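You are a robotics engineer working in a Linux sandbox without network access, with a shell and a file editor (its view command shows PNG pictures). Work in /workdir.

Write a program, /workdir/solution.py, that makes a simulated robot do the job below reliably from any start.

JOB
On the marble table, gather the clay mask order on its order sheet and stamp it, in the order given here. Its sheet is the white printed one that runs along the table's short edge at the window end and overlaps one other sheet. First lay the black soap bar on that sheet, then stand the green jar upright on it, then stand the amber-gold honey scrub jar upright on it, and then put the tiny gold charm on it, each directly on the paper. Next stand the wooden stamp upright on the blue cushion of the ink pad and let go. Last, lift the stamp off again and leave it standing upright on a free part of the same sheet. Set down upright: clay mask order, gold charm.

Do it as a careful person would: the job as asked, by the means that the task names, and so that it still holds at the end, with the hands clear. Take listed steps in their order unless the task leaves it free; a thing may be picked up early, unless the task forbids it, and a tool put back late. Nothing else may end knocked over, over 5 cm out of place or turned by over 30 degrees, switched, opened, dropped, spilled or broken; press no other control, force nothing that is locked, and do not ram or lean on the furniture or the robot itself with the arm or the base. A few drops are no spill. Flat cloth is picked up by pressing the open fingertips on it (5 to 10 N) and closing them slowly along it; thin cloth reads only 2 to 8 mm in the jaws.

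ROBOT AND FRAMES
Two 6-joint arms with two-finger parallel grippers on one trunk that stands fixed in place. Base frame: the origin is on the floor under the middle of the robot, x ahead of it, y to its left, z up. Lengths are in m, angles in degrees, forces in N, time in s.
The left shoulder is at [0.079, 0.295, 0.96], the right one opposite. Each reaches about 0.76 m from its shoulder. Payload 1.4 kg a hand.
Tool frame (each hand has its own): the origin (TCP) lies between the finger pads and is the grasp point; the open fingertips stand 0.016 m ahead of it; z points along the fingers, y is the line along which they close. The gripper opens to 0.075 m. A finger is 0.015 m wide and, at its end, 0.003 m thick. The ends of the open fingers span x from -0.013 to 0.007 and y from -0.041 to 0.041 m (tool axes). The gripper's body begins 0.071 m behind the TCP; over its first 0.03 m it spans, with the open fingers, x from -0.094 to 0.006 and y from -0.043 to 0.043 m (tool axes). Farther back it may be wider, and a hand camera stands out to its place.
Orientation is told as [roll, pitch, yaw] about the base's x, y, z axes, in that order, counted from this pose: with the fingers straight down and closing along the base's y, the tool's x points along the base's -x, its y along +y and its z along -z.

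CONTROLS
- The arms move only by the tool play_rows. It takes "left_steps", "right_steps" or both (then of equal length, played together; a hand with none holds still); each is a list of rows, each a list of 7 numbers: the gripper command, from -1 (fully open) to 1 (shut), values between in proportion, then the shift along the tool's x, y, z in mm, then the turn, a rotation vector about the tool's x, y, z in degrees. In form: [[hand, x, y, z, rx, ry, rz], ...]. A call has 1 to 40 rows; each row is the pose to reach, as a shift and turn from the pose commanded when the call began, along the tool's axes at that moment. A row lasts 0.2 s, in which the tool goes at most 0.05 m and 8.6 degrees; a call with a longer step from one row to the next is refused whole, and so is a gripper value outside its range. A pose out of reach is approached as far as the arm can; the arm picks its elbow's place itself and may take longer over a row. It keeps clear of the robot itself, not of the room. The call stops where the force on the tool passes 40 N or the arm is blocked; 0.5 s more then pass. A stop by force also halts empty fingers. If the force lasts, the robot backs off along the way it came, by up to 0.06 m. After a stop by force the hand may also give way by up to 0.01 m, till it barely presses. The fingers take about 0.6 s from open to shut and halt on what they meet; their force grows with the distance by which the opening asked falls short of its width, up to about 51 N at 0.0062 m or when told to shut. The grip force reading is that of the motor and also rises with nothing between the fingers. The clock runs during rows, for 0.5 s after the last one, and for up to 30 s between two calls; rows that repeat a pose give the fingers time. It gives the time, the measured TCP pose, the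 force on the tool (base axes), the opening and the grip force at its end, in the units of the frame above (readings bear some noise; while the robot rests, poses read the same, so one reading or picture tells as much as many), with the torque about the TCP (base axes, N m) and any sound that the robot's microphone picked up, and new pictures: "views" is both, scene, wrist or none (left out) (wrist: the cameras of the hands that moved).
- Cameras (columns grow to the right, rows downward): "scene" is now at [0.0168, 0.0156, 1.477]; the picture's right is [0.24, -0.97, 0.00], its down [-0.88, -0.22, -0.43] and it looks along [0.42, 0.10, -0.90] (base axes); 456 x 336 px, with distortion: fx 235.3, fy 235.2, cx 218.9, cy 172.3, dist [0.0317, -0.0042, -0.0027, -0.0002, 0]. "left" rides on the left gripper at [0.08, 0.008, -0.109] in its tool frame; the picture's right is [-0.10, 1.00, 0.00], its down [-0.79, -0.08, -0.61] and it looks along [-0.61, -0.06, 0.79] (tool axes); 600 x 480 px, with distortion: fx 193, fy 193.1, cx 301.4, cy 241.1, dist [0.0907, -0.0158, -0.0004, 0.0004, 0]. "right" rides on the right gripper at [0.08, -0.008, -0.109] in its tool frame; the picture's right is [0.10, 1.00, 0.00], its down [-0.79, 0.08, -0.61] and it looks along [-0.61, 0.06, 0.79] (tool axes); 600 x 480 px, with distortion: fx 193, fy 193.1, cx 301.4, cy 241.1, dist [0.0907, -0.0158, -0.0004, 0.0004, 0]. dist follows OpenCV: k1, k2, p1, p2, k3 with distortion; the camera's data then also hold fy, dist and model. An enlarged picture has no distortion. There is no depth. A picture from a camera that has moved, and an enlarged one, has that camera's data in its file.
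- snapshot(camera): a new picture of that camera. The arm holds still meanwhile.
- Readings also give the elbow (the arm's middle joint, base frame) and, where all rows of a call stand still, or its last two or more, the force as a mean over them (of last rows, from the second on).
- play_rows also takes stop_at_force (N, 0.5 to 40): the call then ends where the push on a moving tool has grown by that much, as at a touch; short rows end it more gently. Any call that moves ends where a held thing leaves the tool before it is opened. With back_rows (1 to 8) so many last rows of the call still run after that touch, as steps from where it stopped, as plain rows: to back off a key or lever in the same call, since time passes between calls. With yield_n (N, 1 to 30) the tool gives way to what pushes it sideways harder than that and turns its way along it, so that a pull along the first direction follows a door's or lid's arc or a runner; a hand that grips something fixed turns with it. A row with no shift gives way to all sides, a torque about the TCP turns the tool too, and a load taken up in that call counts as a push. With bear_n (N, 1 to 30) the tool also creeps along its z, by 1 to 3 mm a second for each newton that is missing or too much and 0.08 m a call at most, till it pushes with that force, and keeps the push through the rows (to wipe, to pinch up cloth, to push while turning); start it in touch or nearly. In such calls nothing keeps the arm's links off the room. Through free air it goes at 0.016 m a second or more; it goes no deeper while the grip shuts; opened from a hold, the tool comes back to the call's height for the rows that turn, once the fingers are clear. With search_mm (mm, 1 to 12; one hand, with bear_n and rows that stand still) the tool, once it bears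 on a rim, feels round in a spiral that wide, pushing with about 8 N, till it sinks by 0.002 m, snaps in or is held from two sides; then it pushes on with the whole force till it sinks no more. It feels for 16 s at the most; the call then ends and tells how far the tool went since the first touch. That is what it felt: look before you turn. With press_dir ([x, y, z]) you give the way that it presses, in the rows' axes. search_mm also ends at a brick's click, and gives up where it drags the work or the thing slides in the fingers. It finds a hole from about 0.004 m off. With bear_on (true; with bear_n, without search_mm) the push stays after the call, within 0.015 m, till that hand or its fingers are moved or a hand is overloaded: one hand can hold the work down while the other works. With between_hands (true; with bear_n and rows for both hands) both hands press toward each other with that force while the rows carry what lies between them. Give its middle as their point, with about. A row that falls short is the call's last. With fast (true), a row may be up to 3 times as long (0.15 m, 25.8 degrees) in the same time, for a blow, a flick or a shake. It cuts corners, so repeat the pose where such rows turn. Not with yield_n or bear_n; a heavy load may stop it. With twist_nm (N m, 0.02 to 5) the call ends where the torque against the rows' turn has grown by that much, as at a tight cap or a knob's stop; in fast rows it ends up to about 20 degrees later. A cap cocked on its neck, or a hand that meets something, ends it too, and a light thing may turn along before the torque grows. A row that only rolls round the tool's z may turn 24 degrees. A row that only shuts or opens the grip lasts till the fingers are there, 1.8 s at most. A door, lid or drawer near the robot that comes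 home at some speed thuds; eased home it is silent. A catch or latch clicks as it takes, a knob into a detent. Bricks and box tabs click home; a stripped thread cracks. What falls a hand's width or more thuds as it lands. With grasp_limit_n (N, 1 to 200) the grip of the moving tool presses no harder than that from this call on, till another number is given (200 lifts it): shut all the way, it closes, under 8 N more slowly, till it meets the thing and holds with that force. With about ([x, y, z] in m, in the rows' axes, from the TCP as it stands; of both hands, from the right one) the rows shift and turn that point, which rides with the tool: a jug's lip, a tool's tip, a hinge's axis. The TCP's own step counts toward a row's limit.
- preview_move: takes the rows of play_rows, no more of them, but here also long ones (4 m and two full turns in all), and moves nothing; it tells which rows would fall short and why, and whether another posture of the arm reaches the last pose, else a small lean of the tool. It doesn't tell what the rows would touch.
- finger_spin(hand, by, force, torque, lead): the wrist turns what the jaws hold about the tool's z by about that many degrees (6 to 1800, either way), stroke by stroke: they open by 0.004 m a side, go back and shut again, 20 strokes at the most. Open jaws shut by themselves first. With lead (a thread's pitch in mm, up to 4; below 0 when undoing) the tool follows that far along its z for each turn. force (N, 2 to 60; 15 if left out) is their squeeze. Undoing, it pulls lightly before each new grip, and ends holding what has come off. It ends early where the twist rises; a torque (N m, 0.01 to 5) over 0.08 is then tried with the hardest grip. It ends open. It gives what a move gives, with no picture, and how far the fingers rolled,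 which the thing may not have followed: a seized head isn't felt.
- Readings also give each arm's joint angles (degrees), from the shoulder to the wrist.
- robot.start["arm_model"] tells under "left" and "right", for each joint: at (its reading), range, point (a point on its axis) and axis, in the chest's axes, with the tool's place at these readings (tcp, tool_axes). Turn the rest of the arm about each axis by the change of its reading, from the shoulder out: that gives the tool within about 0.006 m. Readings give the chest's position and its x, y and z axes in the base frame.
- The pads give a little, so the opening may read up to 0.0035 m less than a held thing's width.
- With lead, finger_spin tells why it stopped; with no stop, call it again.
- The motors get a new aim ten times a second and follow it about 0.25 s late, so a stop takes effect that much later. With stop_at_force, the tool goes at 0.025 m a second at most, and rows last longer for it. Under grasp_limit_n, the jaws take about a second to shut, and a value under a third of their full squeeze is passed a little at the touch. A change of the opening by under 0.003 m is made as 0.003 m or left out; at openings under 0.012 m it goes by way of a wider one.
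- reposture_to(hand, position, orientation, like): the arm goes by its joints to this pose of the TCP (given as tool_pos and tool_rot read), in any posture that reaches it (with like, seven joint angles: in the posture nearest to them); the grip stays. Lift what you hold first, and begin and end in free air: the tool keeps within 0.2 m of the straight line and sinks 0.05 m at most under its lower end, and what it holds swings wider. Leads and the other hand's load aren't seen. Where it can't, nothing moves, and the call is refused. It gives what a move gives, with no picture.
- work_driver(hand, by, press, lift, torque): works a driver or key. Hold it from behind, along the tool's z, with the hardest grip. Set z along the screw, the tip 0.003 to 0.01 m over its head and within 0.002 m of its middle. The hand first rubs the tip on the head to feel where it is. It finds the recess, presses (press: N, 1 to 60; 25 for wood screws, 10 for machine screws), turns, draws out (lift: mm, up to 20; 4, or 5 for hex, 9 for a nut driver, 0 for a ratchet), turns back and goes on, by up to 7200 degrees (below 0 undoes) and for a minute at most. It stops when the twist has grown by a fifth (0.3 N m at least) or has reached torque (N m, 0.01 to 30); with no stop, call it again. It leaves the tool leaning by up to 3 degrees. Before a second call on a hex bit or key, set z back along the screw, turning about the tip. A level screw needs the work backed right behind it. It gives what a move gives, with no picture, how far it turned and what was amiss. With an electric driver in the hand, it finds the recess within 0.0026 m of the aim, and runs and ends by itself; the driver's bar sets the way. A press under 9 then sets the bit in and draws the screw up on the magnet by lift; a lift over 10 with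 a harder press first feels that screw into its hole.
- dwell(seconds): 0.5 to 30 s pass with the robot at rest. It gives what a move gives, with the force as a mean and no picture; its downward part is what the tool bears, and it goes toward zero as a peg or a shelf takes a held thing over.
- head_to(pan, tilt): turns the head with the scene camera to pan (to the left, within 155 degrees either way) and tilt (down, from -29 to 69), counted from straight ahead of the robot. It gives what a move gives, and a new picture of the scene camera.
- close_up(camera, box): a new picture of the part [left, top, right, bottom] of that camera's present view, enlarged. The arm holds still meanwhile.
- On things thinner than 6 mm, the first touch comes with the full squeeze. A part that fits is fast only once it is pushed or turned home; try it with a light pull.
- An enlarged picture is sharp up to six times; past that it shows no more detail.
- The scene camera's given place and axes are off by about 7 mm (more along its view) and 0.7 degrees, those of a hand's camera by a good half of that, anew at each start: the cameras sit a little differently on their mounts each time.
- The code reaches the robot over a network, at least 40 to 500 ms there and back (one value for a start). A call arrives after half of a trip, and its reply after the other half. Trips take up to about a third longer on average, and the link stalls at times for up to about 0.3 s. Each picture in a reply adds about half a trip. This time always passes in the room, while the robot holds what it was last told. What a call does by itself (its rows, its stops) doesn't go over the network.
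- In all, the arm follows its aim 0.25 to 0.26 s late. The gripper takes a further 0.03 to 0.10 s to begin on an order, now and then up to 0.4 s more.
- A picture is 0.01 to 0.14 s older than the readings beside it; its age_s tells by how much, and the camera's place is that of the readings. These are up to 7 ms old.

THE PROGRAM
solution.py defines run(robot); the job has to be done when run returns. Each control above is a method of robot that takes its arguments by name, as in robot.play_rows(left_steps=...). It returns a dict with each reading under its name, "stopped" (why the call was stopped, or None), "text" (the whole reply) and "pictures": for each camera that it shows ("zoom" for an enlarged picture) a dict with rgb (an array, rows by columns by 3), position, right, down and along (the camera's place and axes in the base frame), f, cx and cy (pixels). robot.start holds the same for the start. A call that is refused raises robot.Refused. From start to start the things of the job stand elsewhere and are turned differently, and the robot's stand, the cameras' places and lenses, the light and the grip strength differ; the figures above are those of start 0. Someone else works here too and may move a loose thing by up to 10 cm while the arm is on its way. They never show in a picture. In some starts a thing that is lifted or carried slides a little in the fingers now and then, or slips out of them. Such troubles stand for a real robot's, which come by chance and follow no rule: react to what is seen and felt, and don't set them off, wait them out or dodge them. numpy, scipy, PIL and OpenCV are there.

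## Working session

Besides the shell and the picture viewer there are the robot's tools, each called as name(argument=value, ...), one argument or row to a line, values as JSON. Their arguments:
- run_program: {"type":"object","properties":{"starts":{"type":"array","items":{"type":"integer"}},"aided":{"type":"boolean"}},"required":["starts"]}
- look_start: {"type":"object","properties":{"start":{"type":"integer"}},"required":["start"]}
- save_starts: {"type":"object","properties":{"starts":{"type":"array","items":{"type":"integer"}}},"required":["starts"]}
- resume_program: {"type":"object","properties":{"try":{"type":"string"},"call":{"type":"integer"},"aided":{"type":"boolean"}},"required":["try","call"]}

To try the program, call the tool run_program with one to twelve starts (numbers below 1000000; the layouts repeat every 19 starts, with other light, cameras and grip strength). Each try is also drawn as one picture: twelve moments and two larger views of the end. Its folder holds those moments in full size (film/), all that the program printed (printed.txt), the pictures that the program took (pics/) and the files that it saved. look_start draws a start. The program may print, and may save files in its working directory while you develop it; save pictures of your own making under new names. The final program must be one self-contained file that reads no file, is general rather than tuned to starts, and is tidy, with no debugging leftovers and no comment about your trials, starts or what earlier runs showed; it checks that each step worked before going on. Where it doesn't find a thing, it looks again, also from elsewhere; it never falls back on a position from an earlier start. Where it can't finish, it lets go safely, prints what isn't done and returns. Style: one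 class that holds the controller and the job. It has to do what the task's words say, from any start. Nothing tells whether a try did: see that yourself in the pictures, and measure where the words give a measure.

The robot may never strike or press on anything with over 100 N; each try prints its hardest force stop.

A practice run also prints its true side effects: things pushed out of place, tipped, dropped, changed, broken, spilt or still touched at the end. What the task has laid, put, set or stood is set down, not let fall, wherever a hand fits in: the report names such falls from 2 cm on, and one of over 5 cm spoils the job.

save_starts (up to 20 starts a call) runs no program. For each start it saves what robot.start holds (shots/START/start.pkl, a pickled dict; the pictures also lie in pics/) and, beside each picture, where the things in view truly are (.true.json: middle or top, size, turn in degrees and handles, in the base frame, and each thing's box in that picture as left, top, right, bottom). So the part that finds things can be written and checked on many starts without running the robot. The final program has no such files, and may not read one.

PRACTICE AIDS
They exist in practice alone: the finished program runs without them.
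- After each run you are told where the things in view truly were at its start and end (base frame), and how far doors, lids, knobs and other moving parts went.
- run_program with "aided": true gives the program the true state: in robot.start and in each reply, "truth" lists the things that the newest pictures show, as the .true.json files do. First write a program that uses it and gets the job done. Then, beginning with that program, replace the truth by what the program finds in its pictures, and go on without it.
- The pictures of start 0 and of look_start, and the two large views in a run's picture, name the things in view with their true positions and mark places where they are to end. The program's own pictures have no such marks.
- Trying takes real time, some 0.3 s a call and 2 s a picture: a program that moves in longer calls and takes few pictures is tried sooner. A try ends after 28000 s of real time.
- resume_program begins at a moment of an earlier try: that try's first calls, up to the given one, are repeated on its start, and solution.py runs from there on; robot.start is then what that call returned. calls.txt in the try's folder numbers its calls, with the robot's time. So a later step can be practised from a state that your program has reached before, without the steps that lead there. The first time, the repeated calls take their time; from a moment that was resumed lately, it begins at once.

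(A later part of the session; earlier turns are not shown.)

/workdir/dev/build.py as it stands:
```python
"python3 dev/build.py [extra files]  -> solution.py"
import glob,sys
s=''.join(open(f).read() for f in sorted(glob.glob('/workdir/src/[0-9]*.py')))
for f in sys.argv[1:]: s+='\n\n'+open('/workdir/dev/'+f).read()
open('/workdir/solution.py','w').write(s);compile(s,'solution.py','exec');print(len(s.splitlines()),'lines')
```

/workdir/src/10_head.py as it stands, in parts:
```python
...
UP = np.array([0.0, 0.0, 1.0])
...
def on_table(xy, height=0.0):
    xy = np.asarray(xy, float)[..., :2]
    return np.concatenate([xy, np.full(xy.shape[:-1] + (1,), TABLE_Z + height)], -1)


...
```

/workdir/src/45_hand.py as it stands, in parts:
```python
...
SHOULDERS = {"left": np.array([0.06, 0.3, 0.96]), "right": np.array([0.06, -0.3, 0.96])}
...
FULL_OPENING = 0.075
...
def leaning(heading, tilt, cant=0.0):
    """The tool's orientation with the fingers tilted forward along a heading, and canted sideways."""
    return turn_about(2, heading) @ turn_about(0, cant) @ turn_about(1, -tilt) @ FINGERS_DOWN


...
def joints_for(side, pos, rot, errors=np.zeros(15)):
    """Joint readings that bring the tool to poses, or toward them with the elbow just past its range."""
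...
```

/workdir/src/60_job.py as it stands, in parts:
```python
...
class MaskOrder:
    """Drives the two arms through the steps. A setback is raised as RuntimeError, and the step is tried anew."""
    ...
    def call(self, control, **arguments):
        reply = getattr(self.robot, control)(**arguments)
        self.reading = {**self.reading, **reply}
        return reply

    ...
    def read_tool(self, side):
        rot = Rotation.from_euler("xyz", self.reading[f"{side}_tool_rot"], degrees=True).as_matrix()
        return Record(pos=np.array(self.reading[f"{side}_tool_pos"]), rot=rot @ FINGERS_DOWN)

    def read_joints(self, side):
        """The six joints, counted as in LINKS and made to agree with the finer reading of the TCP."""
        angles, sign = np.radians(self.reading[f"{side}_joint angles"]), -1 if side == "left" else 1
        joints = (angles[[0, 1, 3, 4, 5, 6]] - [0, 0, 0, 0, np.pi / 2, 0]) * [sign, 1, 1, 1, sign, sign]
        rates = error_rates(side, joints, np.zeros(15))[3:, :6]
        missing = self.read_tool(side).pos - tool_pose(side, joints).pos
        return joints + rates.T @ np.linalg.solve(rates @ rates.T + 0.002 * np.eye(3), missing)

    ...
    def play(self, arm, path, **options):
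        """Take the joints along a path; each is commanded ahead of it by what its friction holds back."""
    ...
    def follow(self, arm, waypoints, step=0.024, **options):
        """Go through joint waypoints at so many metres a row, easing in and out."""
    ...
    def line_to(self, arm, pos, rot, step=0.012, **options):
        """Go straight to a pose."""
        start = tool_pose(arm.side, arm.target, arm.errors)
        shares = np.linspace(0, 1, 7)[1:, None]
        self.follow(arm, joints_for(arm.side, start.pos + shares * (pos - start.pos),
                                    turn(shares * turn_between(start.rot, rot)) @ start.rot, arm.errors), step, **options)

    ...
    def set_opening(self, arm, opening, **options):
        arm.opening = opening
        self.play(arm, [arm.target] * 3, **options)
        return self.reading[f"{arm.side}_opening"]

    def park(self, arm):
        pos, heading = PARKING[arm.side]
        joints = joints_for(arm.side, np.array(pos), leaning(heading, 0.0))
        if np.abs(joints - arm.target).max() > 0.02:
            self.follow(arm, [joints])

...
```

View /workdir/v/a.png

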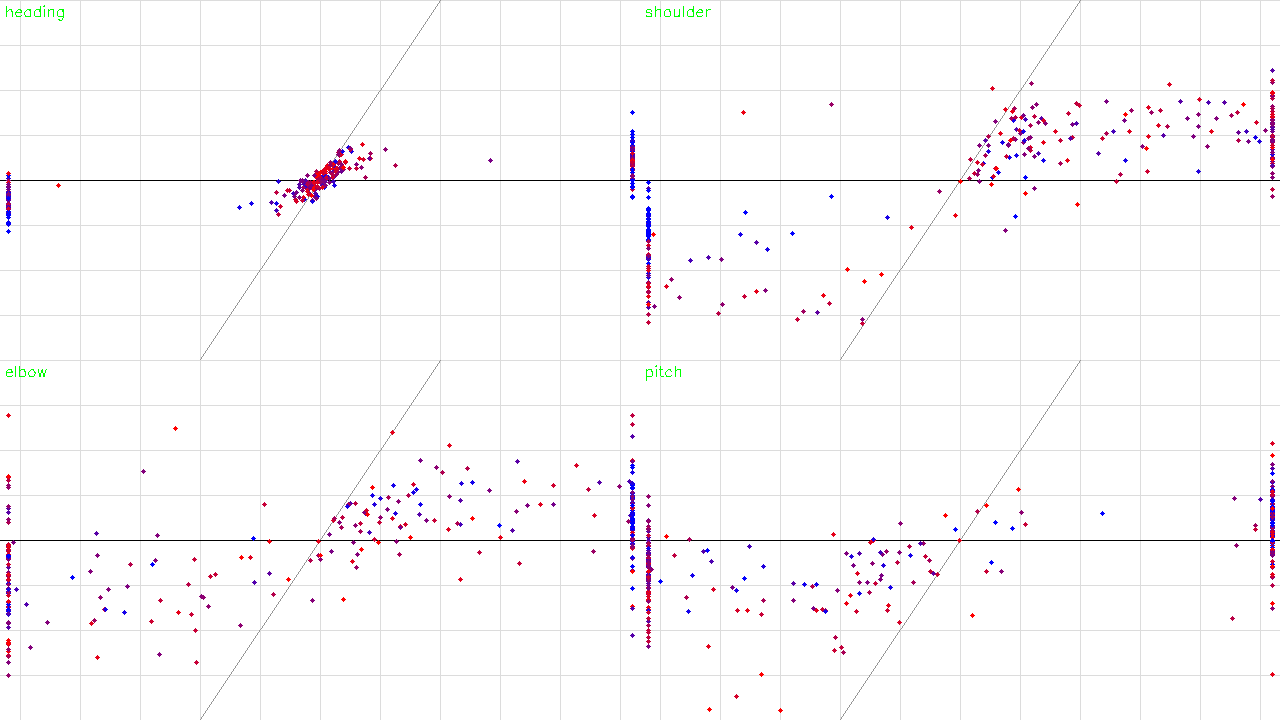

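```bash
cd /workdir && cat > dev/x_creep.py <<'E'
def run(robot):
    np.set_printoptions(precision=2,suppress=True,linewidth=200)
    J=MaskOrder(robot);out=[]
    for a in J.arms: J.park(a)
    arm=J.arms[1]
    def show(tag):
        q=J.read_joints('right');c=arm.command;out.append(f"{tag} {np.degrees(joints_for('right',c.pos,c.rot)-q)} {(c.pos-J.read_tool('right').pos)*1000} {(J.read_tool('right').pos-goal)*1000}")
    for reach,tilt in((0.66,0.8),(0.6,0.55),(0.5,0.3),(0.64,0.75)):
        goal=on_table(SHOULDERS['right'][:2]+[reach*.95,reach*.31],0.12);rot=leaning(0.4,tilt)
        J.follow(arm,[joints_for('right',goal+0.05*UP,rot)]);J.line_to(arm,goal,rot,0.008);show('down ')
        for n in(3,3,10,10): J.play(arm,[arm.target]*n);show(f'hold{n}')
        J.call('dwell',seconds=3);show('dwell')
        J.set_opening(arm,0.0);show('shut ');J.set_opening(arm,0.07);show('open ')
        arm.target=J.read_joints('right');arm.sense,arm.bias=np.zeros((2,6))
        for n in(3,10): J.play(arm,[arm.target]*n);show(f'neut{n}')
        J.set_opening(arm,0.0);show('shut ');J.set_opening(arm,0.07);show('open ')
    open('notes.txt','w').write('\n'.join(out))
E
python3 dev/build.py x_creep.py
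```

```text
1346 lines
```

run_program(
  starts=[19],
  aided=true,
)

```text
start 19: the program ran to its end; ended at 131 s after 54 calls; force stops 0; side effects: none; picture: runs/012_start19/film.png
truly, at the start (base frame, m): soap bar middle [0.608, -0.16, 0.772], turned -173.0 degrees; clay mask order sheet middle [0.563, 0.092, 0.76], its own corners [[0.536, 0.271, 0.76], [0.385, 0.126, 0.76], [0.591, -0.088, 0.76], [0.742, 0.058, 0.76]], 100% lying open; clay mask jar middle [0.46, -0.021, 0.784], turned -135.0 degrees; scrub jar middle [0.396, 0.042, 0.786], turned -135.0 degrees; small gold charm middle [0.663, -0.045, 0.769], turned -175.0 degrees; rubber stamp middle [0.45, 0.252, 0.798], turned -35.0 degrees; ink pad top [0.347, 0.137, 0.774], turned 53.0 degrees; ink pad middle [0.318, 0.158, 0.768], turned 53.0 degrees; jar lid middle [0.396, 0.042, 0.809], turned -135.0 degrees; jar lid middle [0.46, -0.021, 0.805], turned -135.0 degrees; jar lid middle [0.456, 0.407, 0.807], turned -120.0 degrees; cream jar middle [0.456, 0.407, 0.785], turned -120.0 degrees
truly, at the end (base frame, m): soap bar middle [0.608, -0.16, 0.772], turned -173.0 degrees; clay mask order sheet middle [0.563, 0.092, 0.76], its own corners [[0.536, 0.271, 0.76], [0.385, 0.126, 0.76], [0.591, -0.088, 0.76], [0.742, 0.058, 0.76]], 100% lying open; clay mask jar middle [0.46, -0.021, 0.784], turned -135.0 degrees; scrub jar middle [0.396, 0.042, 0.786], turned -135.0 degrees; small gold charm middle [0.663, -0.045, 0.769], turned -175.0 degrees; rubber stamp middle [0.45, 0.252, 0.798], turned -35.0 degrees; ink pad top [0.347, 0.137, 0.774], turned 53.0 degrees; packed mailer middle [0.855, -0.125, 0.782], turned -135.0 degrees; jar lid middle [0.46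, -0.021, 0.805], turned -135.0 degrees; bath salts order sheet middle [0.715, 0.16, 0.76], its own corners [[0.68, -0.018, 0.76], [0.894, 0.188, 0.76], [0.749, 0.339, 0.76], [0.535, 0.133, 0.76]], 100% lying open; jar lid middle [0.396, 0.042, 0.809], turned -135.0 degrees; jar lid middle [0.456, 0.407, 0.807], turned -120.0 degrees; cream jar middle [0.456, 0.407, 0.785], turned -120.0 degrees; packed mailer middle [1.004, 0.125, 0.803], turned -135.0 degrees; ink pad middle [0.318, 0.158, 0.768], turned 53.0 degrees
```

```bash
cd /workdir && cat runs/012_start19/notes.txt
```

```text
down  [ 0.07  0.45  0.28 -0.12 -0.25 -0.13] [-1.1   1.22 -6.49] [-1.   0.5 -0.4]
hold3 [ 0.07  0.47  0.28 -0.13 -0.25 -0.13] [-1.1   1.12 -6.69] [-1.   0.6 -0.2]
hold3 [ 0.05  0.43  0.35 -0.14 -0.27 -0.12] [-1.2   1.02 -6.69] [-0.9  0.7 -0.2]
hold10 [ 0.05  0.43  0.36 -0.14 -0.27 -0.12] [-1.2   0.92 -6.79] [-0.9  0.8 -0.1]
hold10 [ 0.04  0.43  0.36 -0.13 -0.27 -0.12] [-1.2   0.82 -6.79] [-0.9  0.9 -0.1]
dwell [ 0.03  0.37  0.46 -0.16 -0.27 -0.12] [-1.3   0.72 -6.79] [-0.8  1.  -0.1]
shut  [ 0.03 -0.38  2.05 -1.34 -0.27 -0.12] [-1.1   0.72 -6.29] [-1.   1.  -0.6]
open  [ 0.02 -0.83  1.99 -1.12 -0.17  0.08] [-1.    0.52 -1.49] [-1.1  1.2 -5.4]
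neut3 [ 0.05 -1.02  3.36 -1.73  0.01 -0.  ] [-1.81 -0.   -7.1 ] [0.7 1.2 1.7]
neut10 [ 0.04 -1.05  3.43 -1.74  0.01 -0.  ] [-1.91 -0.1  -7.2 ] [0.8 1.3 1.8]
shut  [ 0.02 -1.66  2.04 -1.03 -0.01  0.  ] [0.79 0.5  7.3 ] [ -1.9   0.7 -12.7]
open  [ 0.01 -1.45  3.06 -1.4  -0.    0.  ] [-1.31 -0.3  -1.1 ] [ 0.2  1.5 -4.3]
down  [ 0.05  1.31 -0.85  0.14  0.09 -0.08] [ 0.37  0.37 -8.28] [-6.4 -2.6 -5.2]
hold3 [ 0.14  1.33 -0.94  0.21  0.09 -0.08] [ 0.07  1.17 -8.09] [-6.1 -3.4 -5.4]
hold3 [ 0.14  1.33 -0.94  0.21  0.09 -0.08] [ 0.07  1.17 -8.09] [-6.1 -3.4 -5.4]
hold10 [ 0.14  1.3  -0.91  0.2   0.09 -0.08] [ 0.07  1.17 -7.99] [-6.1 -3.4 -5.5]
hold10 [ 0.13  1.29 -0.91  0.21  0.09 -0.08] [ 0.07  1.07 -7.89] [-6.1 -3.3 -5.6]
dwell [ 0.13  1.24 -0.86  0.18  0.09 -0.09] [ 0.07  1.07 -7.69] [-6.1 -3.3 -5.8]
shut  [ 0.1   0.96 -0.48  0.14  0.1  -0.09] [-0.53  0.57 -6.99] [-5.5 -2.8 -6.5]
open  [ 0.12  0.64 -0.04 -0.2   0.09 -0.09] [-0.33  0.87 -5.89] [-5.7 -3.1 -7.6]
neut3 [ 0.04 -0.12  0.42 -0.15 -0.01  0.  ] [-0.8  0.2 -1. ] [-4.9 -3.3 -6.6]
neut10 [ 0.04 -0.12  0.41 -0.17 -0.01  0.  ] [-0.7  0.2 -1. ] [-5.  -3.3 -6.6]
shut  [ 0.02  0.13 -0.47 -0.07 -0.01  0.  ] [1.6 0.8 1.6] [-7.3 -3.9 -9.2]
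open  [ 0.03 -0.21 -0.8   0.41 -0.01  0.  ] [1.4 0.8 6.2] [ -7.1  -3.9 -13.8]
down  [ 0.12  0.29  0.36 -0.46 -0.01 -0.08] [-0.4   0.94 -3.99] [-0.6 -1.5  0. ]
hold3 [ 0.11  0.29  0.36 -0.45 -0.01 -0.08] [-0.39  0.84 -3.98] [-0.6 -1.4  0. ]
hold3 [ 0.1   0.28  0.37 -0.44 -0.   -0.08] [-0.39  0.74 -3.88] [-0.6 -1.3 -0.1]
hold10 [ 0.1   0.27  0.36 -0.44 -0.   -0.08] [-0.39  0.74 -3.78] [-0.6 -1.3 -0.2]
hold10 [ 0.09  0.26  0.37 -0.43 -0.   -0.08] [-0.39  0.64 -3.78] [-0.6 -1.2 -0.2]
dwell [ 0.09  0.25  0.36 -0.44  0.   -0.08] [-0.29  0.64 -3.58] [-0.7 -1.2 -0.4]
shut  [ 0.1   0.26 -0.03 -0.02 -0.   -0.08] [-0.39  0.74 -1.98] [-0.6 -1.3 -2. ]
open  [ 0.11  0.17  0.27 -0.34 -0.01 -0.08] [-0.29  0.84 -2.58] [-0.7 -1.4 -1.4]
neut3 [ 0.05  0.04  0.07 -0.16  0.02 -0.01] [ 0.2  0.5 -0.6] [-0.9 -1.9 -0.8]
neut10 [ 0.06  0.02  0.13 -0.18  0.01 -0.  ] [-0.   0.5 -0.7] [-0.7 -1.9 -0.7]
shut  [ 0.02 -0.01  0.2  -0.2  -0.01  0.  ] [-0.1  0.2 -0.8] [-0.6 -1.6 -0.6]
open  [ 0.06 -0.01  0.2  -0.19  0.01 -0.  ] [-0.2  0.4 -0.8] [-0.5 -1.8 -0.6]
down  [-0.2   1.07 -0.02 -0.18 -0.03  0.11] [ -0.26  -2.26 -10.99] [-2.3  1.7 -3.2]
hold3 [-0.16  1.03 -0.05 -0.12 -0.02  0.11] [ -0.47  -1.86 -10.51] [-2.1  1.3 -3.7]
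hold3 [-0.15  1.03 -0.07 -0.14 -0.02  0.11] [ -0.37  -1.66 -10.31] [-2.2  1.1 -3.9]
hold10 [-0.13  1.   -0.09 -0.15 -0.03  0.11] [-0.27 -1.46 -9.81] [-2.3  0.9 -4.4]
hold10 [-0.12  0.97 -0.1  -0.15 -0.03  0.11] [-0.27 -1.26 -9.51] [-2.3  0.7 -4.7]
dwell [-0.1   0.98 -0.19 -0.05 -0.04  0.12] [-0.37 -1.06 -9.21] [-2.2  0.5 -5. ]
shut  [-0.13  0.68 -0.28 -0.04 -0.03  0.11] [ 0.43 -1.16 -5.41] [-3.   0.6 -8.8]
open  [-0.11  0.42  0.4  -0.38 -0.03  0.11] [-0.37 -1.26 -6.31] [-2.2  0.7 -7.9]
neut3 [-0.03  0.07  0.32 -0.46  0.01 -0.  ] [ 0.5 -0.2 -1.9] [-2.7  0.9 -6. ]
neut10 [-0.02  0.07  0.3  -0.48  0.   -0.  ] [ 0.6 -0.1 -1.7] [-2.8  0.8 -6.2]
shut  [-0.03  0.12  0.2  -0.42  0.01 -0.  ] [ 0.7 -0.1 -1.7] [-2.9  0.8 -6.2]
open  [-0.03  0.09  0.21 -0.38  0.01 -0.  ] [ 0.6 -0.2 -1.5] [-2.8  0.9 -6.4]
```

```bash
cd /workdir && cat > dev/x_creep.py <<'E'
def run(robot):
    np.set_printoptions(precision=1,suppress=True,linewidth=200)
    J=MaskOrder(robot);out=[]
    for a in J.arms: J.park(a)
    arm=J.arms[1];arm.opening=0.032;last=[0,0]
    def show(tag):
        q=J.read_joints('right');p=J.read_tool('right').pos;c=arm.command;t=J.reading['clock']
        out.append(f"{tag:6s} dt {t-last[1]:.1f} q {np.degrees(q[1:4]).round(2).tolist()} cmd-read {(c.pos-p)*1000} moved {(p-last[0])*1000} F {J.reading['right_force']} w {J.reading['right_opening']}");last[:]=p,t
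    def neutral():
        arm.target=J.read_joints('right');arm.sense,arm.bias=np.zeros((2,6));J.play(arm,[arm.target]*2);show('neut')
    def slow(to):
        start=arm.command;rows=[[1-2*w/FULL_OPENING,0,0,0,0,0,0] for w in np.linspace(arm.opening,to,9)[1:]]
        arm.opening=to;J.call('play_rows',right_steps=rows)
    def dwell(): J.call('dwell',seconds=0.5);show(' dwell')
    for reach,tilt in((0.65,0.8),(0.6,0.55)):
      for mode in('plain','limit','slow'):
        goal=on_table(SHOULDERS['right'][:2]+[reach*.95,reach*.31],0.1);rot=leaning(0.4,tilt)
        J.follow(arm,[joints_for('right',goal+0.03*UP,rot)]);J.line_to(arm,goal,rot,0.008);out.append(f'--- {reach} {mode}');show('down');dwell();neutral()
        for k in range(2):
            if mode=='slow': slow(0.0)
            else: J.set_opening(arm,0.0,grasp_limit_n=10 if mode=='limit' else 200)
            show('shut');dwell()
            if mode=='slow': slow(0.032)
            else: J.set_opening(arm,0.032)
            show('open')
        dwell()
    open('notes.txt','w').write('\n'.join(out))
E
python3 dev/build.py x_creep.py
```

```text
1356 lines
```

run_program(
  starts=[19],
  aided=true,
)

```text
start 19: the program ran to its end; ended at 133 s after 68 calls; force stops 0; side effects: none; picture: runs/013_start19/film.png
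truly, at the start (base frame, m): soap bar middle [0.608, -0.16, 0.772], turned -173.0 degrees; clay mask order sheet middle [0.563, 0.092, 0.76], its own corners [[0.536, 0.271, 0.76], [0.385, 0.126, 0.76], [0.591, -0.088, 0.76], [0.742, 0.058, 0.76]], 100% lying open; clay mask jar middle [0.46, -0.021, 0.784], turned -135.0 degrees; scrub jar middle [0.396, 0.042, 0.786], turned -135.0 degrees; small gold charm middle [0.663, -0.045, 0.769], turned -175.0 degrees; rubber stamp middle [0.45, 0.252, 0.798], turned -35.0 degrees; ink pad top [0.347, 0.137, 0.774], turned 53.0 degrees; ink pad middle [0.318, 0.158, 0.768], turned 53.0 degrees; jar lid middle [0.396, 0.042, 0.809], turned -135.0 degrees; jar lid middle [0.46, -0.021, 0.805], turned -135.0 degrees; jar lid middle [0.456, 0.407, 0.807], turned -120.0 degrees; cream jar middle [0.456, 0.407, 0.785], turned -120.0 degrees
truly, at the end (base frame, m): soap bar middle [0.608, -0.16, 0.772], turned -173.0 degrees; clay mask order sheet middle [0.563, 0.092, 0.76], its own corners [[0.536, 0.271, 0.76], [0.385, 0.126, 0.76], [0.591, -0.088, 0.76], [0.742, 0.058, 0.76]], 100% lying open; clay mask jar middle [0.46, -0.021, 0.784], turned -135.0 degrees; scrub jar middle [0.396, 0.042, 0.786], turned -135.0 degrees; small gold charm middle [0.663, -0.045, 0.769], turned -175.0 degrees; rubber stamp middle [0.45, 0.252, 0.798], turned -35.0 degrees; ink pad top [0.347, 0.137, 0.774], turned 53.0 degrees; jar lid middle [0.46, -0.021, 0.805], turned -135.0 degrees; packed mailer middle [0.855, -0.125, 0.782], turned -135.0 degrees; jar lid middle [0.396, 0.042, 0.809], turned -135.0 degrees; bath salts order sheet middle [0.715, 0.16, 0.76], its own corners [[0.68, -0.018, 0.76], [0.894, 0.188, 0.76], [0.749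, 0.339, 0.76], [0.535, 0.133, 0.76]], 100% lying open; jar lid middle [0.456, 0.407, 0.807], turned -120.0 degrees; cream jar middle [0.456, 0.407, 0.785], turned -120.0 degrees; ink pad middle [0.318, 0.158, 0.768], turned 53.0 degrees
```

```bash
cd /workdir && cat runs/013_start19/notes.txt
```

```text
--- 0.65 plain
down   dt 17.2 q [64.5, 43.89, 26.69] cmd-read [-2.3  1.  -7.1] moved [676.  -98.3 852.4] F [2.1, -0.3, 1.8] w 0.032
 dwell dt 1.4 q [64.5, 43.9, 26.7] cmd-read [-2.2  1.  -7. ] moved [-0.1  0.  -0.1] F [2.3, 0.9, 0.9] w 0.032
neut   dt 1.2 q [64.4, 44.49, 26.59] cmd-read [1.5 1.  2.7] moved [-1.5 -1.  -2.7] F [-6.2, -2.3, -1.0] w 0.032
shut   dt 1.7 q [64.55, 44.51, 26.28] cmd-read [0.8 0.8 3.8] moved [ 0.7  0.2 -1.1] F [5.3, 0.8, 0.3] w 0.0
 dwell dt 1.4 q [64.53, 44.56, 26.24] cmd-read [0.8 0.8 3.8] moved [0. 0. 0.] F [5.5, 1.3, 0.5] w 0.0
open   dt 1.7 q [64.36, 44.48, 26.8] cmd-read [2.1 1.1 2.7] moved [-1.3 -0.3  1.1] F [-4.7, -1.8, -0.4] w 0.032
shut   dt 1.7 q [64.39, 44.41, 26.82] cmd-read [2.  1.  2.6] moved [0.1 0.1 0.1] F [-3.4, -1.5, -0.6] w 0.0
 dwell dt 1.4 q [64.39, 44.4, 26.81] cmd-read [1.9 1.  2.5] moved [0.1 0.  0.1] F [-3.0, -1.3, -0.3] w 0.0
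open   dt 1.7 q [64.51, 44.49, 26.48] cmd-read [1.4 0.6 3.6] moved [ 0.5  0.4 -1.1] F [0.6, -0.6, -0.5] w 0.032
 dwell dt 1.3 q [64.51, 44.48, 26.47] cmd-read [1.4 0.5 3.6] moved [0.  0.1 0. ] F [0.0, -0.3, -1.1] w 0.032
--- 0.65 limit
down   dt 3.8 q [64.16, 45.31, 25.83] cmd-read [-0.5  1.5 -3.1] moved [ 0.5 -2.4 -0.3] F [-4.1, -0.5, 0.4] w 0.032
 dwell dt 1.4 q [64.11, 45.39, 25.78] cmd-read [-0.4  1.2 -3.3] moved [-0.1  0.3  0.2] F [0.9, 1.2, 1.3] w 0.032
neut   dt 1.3 q [64.07, 45.48, 25.85] cmd-read [0.4 0.5 0.4] moved [-0.4 -0.5 -0.4] F [-6.7, -2.4, -0.9] w 0.032
shut   dt 3.1 q [64.12, 45.39, 25.78] cmd-read [-0.2  0.7  0.2] moved [ 0.6 -0.2  0.2] F [0.8, 0.0, -0.3] w 0.0
 dwell dt 1.3 q [64.11, 45.4, 25.8] cmd-read [-0.1  0.7  0.2] moved [-0.1  0.   0. ] F [0.9, 0.4, -0.6] w 0.0
open   dt 1.7 q [64.12, 45.4, 25.79] cmd-read [-0.1  0.7  0.3] moved [ 0.   0.  -0.1] F [-0.6, 0.2, 0.0] w 0.032
shut   dt 3.3 q [64.11, 45.4, 25.8] cmd-read [-0.1  0.7  0.2] moved [0.  0.  0.1] F [1.2, -0.3, 0.3] w 0.0
 dwell dt 1.4 q [64.12, 45.4, 25.79] cmd-read [-0.1  0.7  0.3] moved [ 0.   0.  -0.1] F [0.6, 0.1, 0.1] w 0.0
open   dt 1.7 q [64.13, 45.4, 25.78] cmd-read [-0.1  0.6  0.3] moved [0.  0.1 0. ] F [-0.3, -0.8, 0.3] w 0.032
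 dwell dt 1.4 q [64.13, 45.4, 25.78] cmd-read [-0.1  0.6  0.3] moved [0. 0. 0.] F [-1.1, -0.9, 0.2] w 0.032
--- 0.65 slow
down   dt 4.0 q [64.11, 43.69, 26.89] cmd-read [ -3.1   0.9 -12.2] moved [1.8 3.3 9.2] F [-0.9, -1.0, 2.4] w 0.032
 dwell dt 1.4 q [64.15, 44.08, 26.8] cmd-read [-1.8  0.9 -9.3] moved [-1.3  0.  -2.9] F [0.2, -0.2, 1.3] w 0.032
neut   dt 1.3 q [64.15, 44.69, 26.47] cmd-read [0.8 1.5 3.4] moved [-0.8 -1.5 -3.4] F [-0.3, 0.4, -0.6] w 0.032
shut   dt 3.1 q [64.1, 44.5, 26.9] cmd-read [1.5 1.6 2.6] moved [-0.7 -0.1  0.8] F [-5.3, -1.2, 0.3] w 0.0
 dwell dt 1.3 q [64.1, 44.49, 26.89] cmd-read [1.4 1.6 2.5] moved [0.1 0.  0.1] F [-4.8, -1.8, -0.4] w 0.0
open   dt 2.7 q [64.1, 44.4, 26.69] cmd-read [0.4 1.3 1.4] moved [1.  0.3 1.1] F [-1.9, 0.0, 0.1] w 0.032
shut   dt 2.9 q [64.15, 44.58, 26.85] cmd-read [1.5 2.2 3.5] moved [-1.1 -0.9 -2.1] F [-13.2, -3.9, -0.4] w 0.0
 dwell dt 1.4 q [64.12, 44.41, 26.9] cmd-read [1.1 1.7 2.1] moved [0.4 0.5 1.4] F [-4.8, -2.2, -1.0] w 0.0
open   dt 2.5 q [64.11, 44.11, 27.01] cmd-read [0.4 1.4 0.3] moved [0.7 0.3 1.8] F [0.9, 0.2, 1.4] w 0.032
 dwell dt 1.4 q [64.11, 44.11, 27.01] cmd-read [0.4 1.4 0.3] moved [0. 0. 0.] F [1.7, 0.5, -1.1] w 0.032
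--- 0.6 plain
down   dt 3.9 q [65.74, 34.09, 49.42] cmd-read [-1.   1.3 -9.2] moved [-46.5 -16.8   2.5] F [-0.9, -0.2, 1.8] w 0.032
 dwell dt 1.4 q [65.82, 33.99, 49.38] cmd-read [-1.4  1.2 -9.1] moved [ 0.4  0.1 -0.1] F [0.3, 0.0, 1.5] w 0.032
neut   dt 1.3 q [65.75, 34.39, 49.31] cmd-read [1.  0.5 1.6] moved [-1.  -0.5 -1.6] F [11.1, 3.2, 0.2] w 0.032
shut   dt 1.7 q [65.92, 34.81, 48.91] cmd-read [1.1 1.  5.1] moved [-0.1 -0.5 -3.5] F [5.7, 2.4, 0.3] w 0.0
 dwell dt 1.4 q [65.91, 34.82, 48.92] cmd-read [1.2 1.  5.1] moved [-0.1  0.   0. ] F [6.5, 1.7, -0.2] w 0.0
open   dt 1.6 q [65.81, 35.02, 48.82] cmd-read [1.4 1.  5.2] moved [-0.2  0.  -0.1] F [0.3, -0.3, -0.9] w 0.032
shut   dt 1.7 q [65.86, 34.92, 48.86] cmd-read [1.3 0.9 5.1] moved [0.1 0.1 0.1] F [3.2, 0.7, 0.6] w 0.0
 dwell dt 1.4 q [65.85, 34.92, 48.86] cmd-read [1.3 0.8 5. ] moved [0.  0.1 0.1] F [2.2, 0.9, -0.2] w 0.0
open   dt 1.7 q [65.8, 35.02, 48.82] cmd-read [1.4 0.8 5. ] moved [-0.1  0.   0. ] F [2.0, -0.2, -0.8] w 0.032
 dwell dt 1.3 q [65.79, 35.01, 48.83] cmd-read [1.4 0.8 4.9] moved [0.  0.  0.1] F [1.4, -0.2, -0.5] w 0.032
--- 0.6 limit
down   dt 3.8 q [65.99, 34.45, 49.27] cmd-read [-0.1  2.4 -4.8] moved [-0.7  2.   0.7] F [-9.8, -4.0, -0.5] w 0.032
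 dwell dt 1.4 q [65.98, 34.43, 49.26] cmd-read [-0.2  2.3 -5. ] moved [0.1 0.1 0.2] F [-7.9, -3.6, -1.1] w 0.032
neut   dt 1.3 q [66.33, 34.89, 49.17] cmd-read [1.8 1.1 6.1] moved [-1.8 -1.1 -6.1] F [5.3, 0.2, -0.8] w 0.032
shut   dt 3.1 q [66.08, 35.58, 48.69] cmd-read [2.  1.2 6.9] moved [-0.2 -0.1 -0.8] F [-2.3, -1.4, -1.0] w 0.0
 dwell dt 1.4 q [66.05, 35.6, 48.66] cmd-read [1.9 1.2 6.7] moved [0.1 0.  0.2] F [-2.1, -0.5, -1.8] w 0.0
open   dt 1.7 q [65.77, 34.35, 49.35] cmd-read [-0.4  0.2 -2.4] moved [2.3 1.  9.1] F [-5.3, -1.6, -1.1] w 0.032
shut   dt 3.0 q [66.18, 34.3, 49.31] cmd-read [0.  0.4 1.4] moved [-0.4 -0.2 -3.8] F [4.8, 1.5, 0.4] w 0.0
 dwell dt 1.4 q [66.18, 34.3, 49.31] cmd-read [0.  0.4 1.4] moved [0. 0. 0.] F [4.9, 1.2, 0.3] w 0.0
open   dt 1.7 q [65.9, 34.31, 49.61] cmd-read [ 0.6  0.7 -1. ] moved [-0.6 -0.3  2.4] F [-6.7, -1.4, -1.7] w 0.032
 dwell dt 1.4 q [65.93, 34.24, 49.63] cmd-read [ 0.5  0.6 -1.1] moved [0.1 0.1 0.1] F [-5.6, -1.3, -1.0] w 0.032
--- 0.6 slow
down   dt 3.8 q [65.36, 35.21, 48.74] cmd-read [ 0.1  0.3 -7.5] moved [1.  0.2 1.3] F [-2.3, -1.5, 1.0] w 0.032
 dwell dt 1.4 q [65.36, 35.21, 48.74] cmd-read [ 0.1  0.3 -7.5] moved [0. 0. 0.] F [-1.3, -0.8, 0.5] w 0.032
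neut   dt 1.4 q [65.45, 36.12, 48.3] cmd-read [1.8 0.5 5.6] moved [-1.8 -0.5 -5.6] F [-3.0, -1.8, -0.6] w 0.032
shut   dt 2.7 q [65.39, 36.19, 48.28] cmd-read [1.9 0.5 5.4] moved [-0.1  0.   0.2] F [-3.4, -1.3, -1.3] w 0.0
 dwell dt 1.3 q [65.37, 36.2, 48.26] cmd-read [1.8 0.5 5.2] moved [0.1 0.  0.2] F [0.5, -0.3, -0.7] w 0.0
open   dt 2.7 q [65.38, 36.17, 48.27] cmd-read [1.6 0.9 5.1] moved [ 0.2 -0.4  0.1] F [-1.1, 0.2, -1.4] w 0.032
shut   dt 3.3 q [65.4, 36.1, 48.31] cmd-read [1.7 0.4 5. ] moved [-0.1  0.5  0.1] F [2.4, 0.2, -0.4] w 0.0
 dwell dt 1.4 q [65.37, 36.13, 48.29] cmd-read [1.7 0.4 4.9] moved [0.  0.  0.1] F [2.5, 0.5, -0.4] w 0.0
open   dt 2.7 q [65.39, 36.09, 48.3] cmd-read [1.6 0.4 4.8] moved [0.1 0.  0.1] F [3.4, 1.7, -0.6] w 0.032
 dwell dt 1.3 q [65.38, 36.1, 48.31] cmd-read [1.7 0.4 4.8] moved [-0.1  0.   0. ] F [4.7, 0.9, 0.5] w 0.032
```

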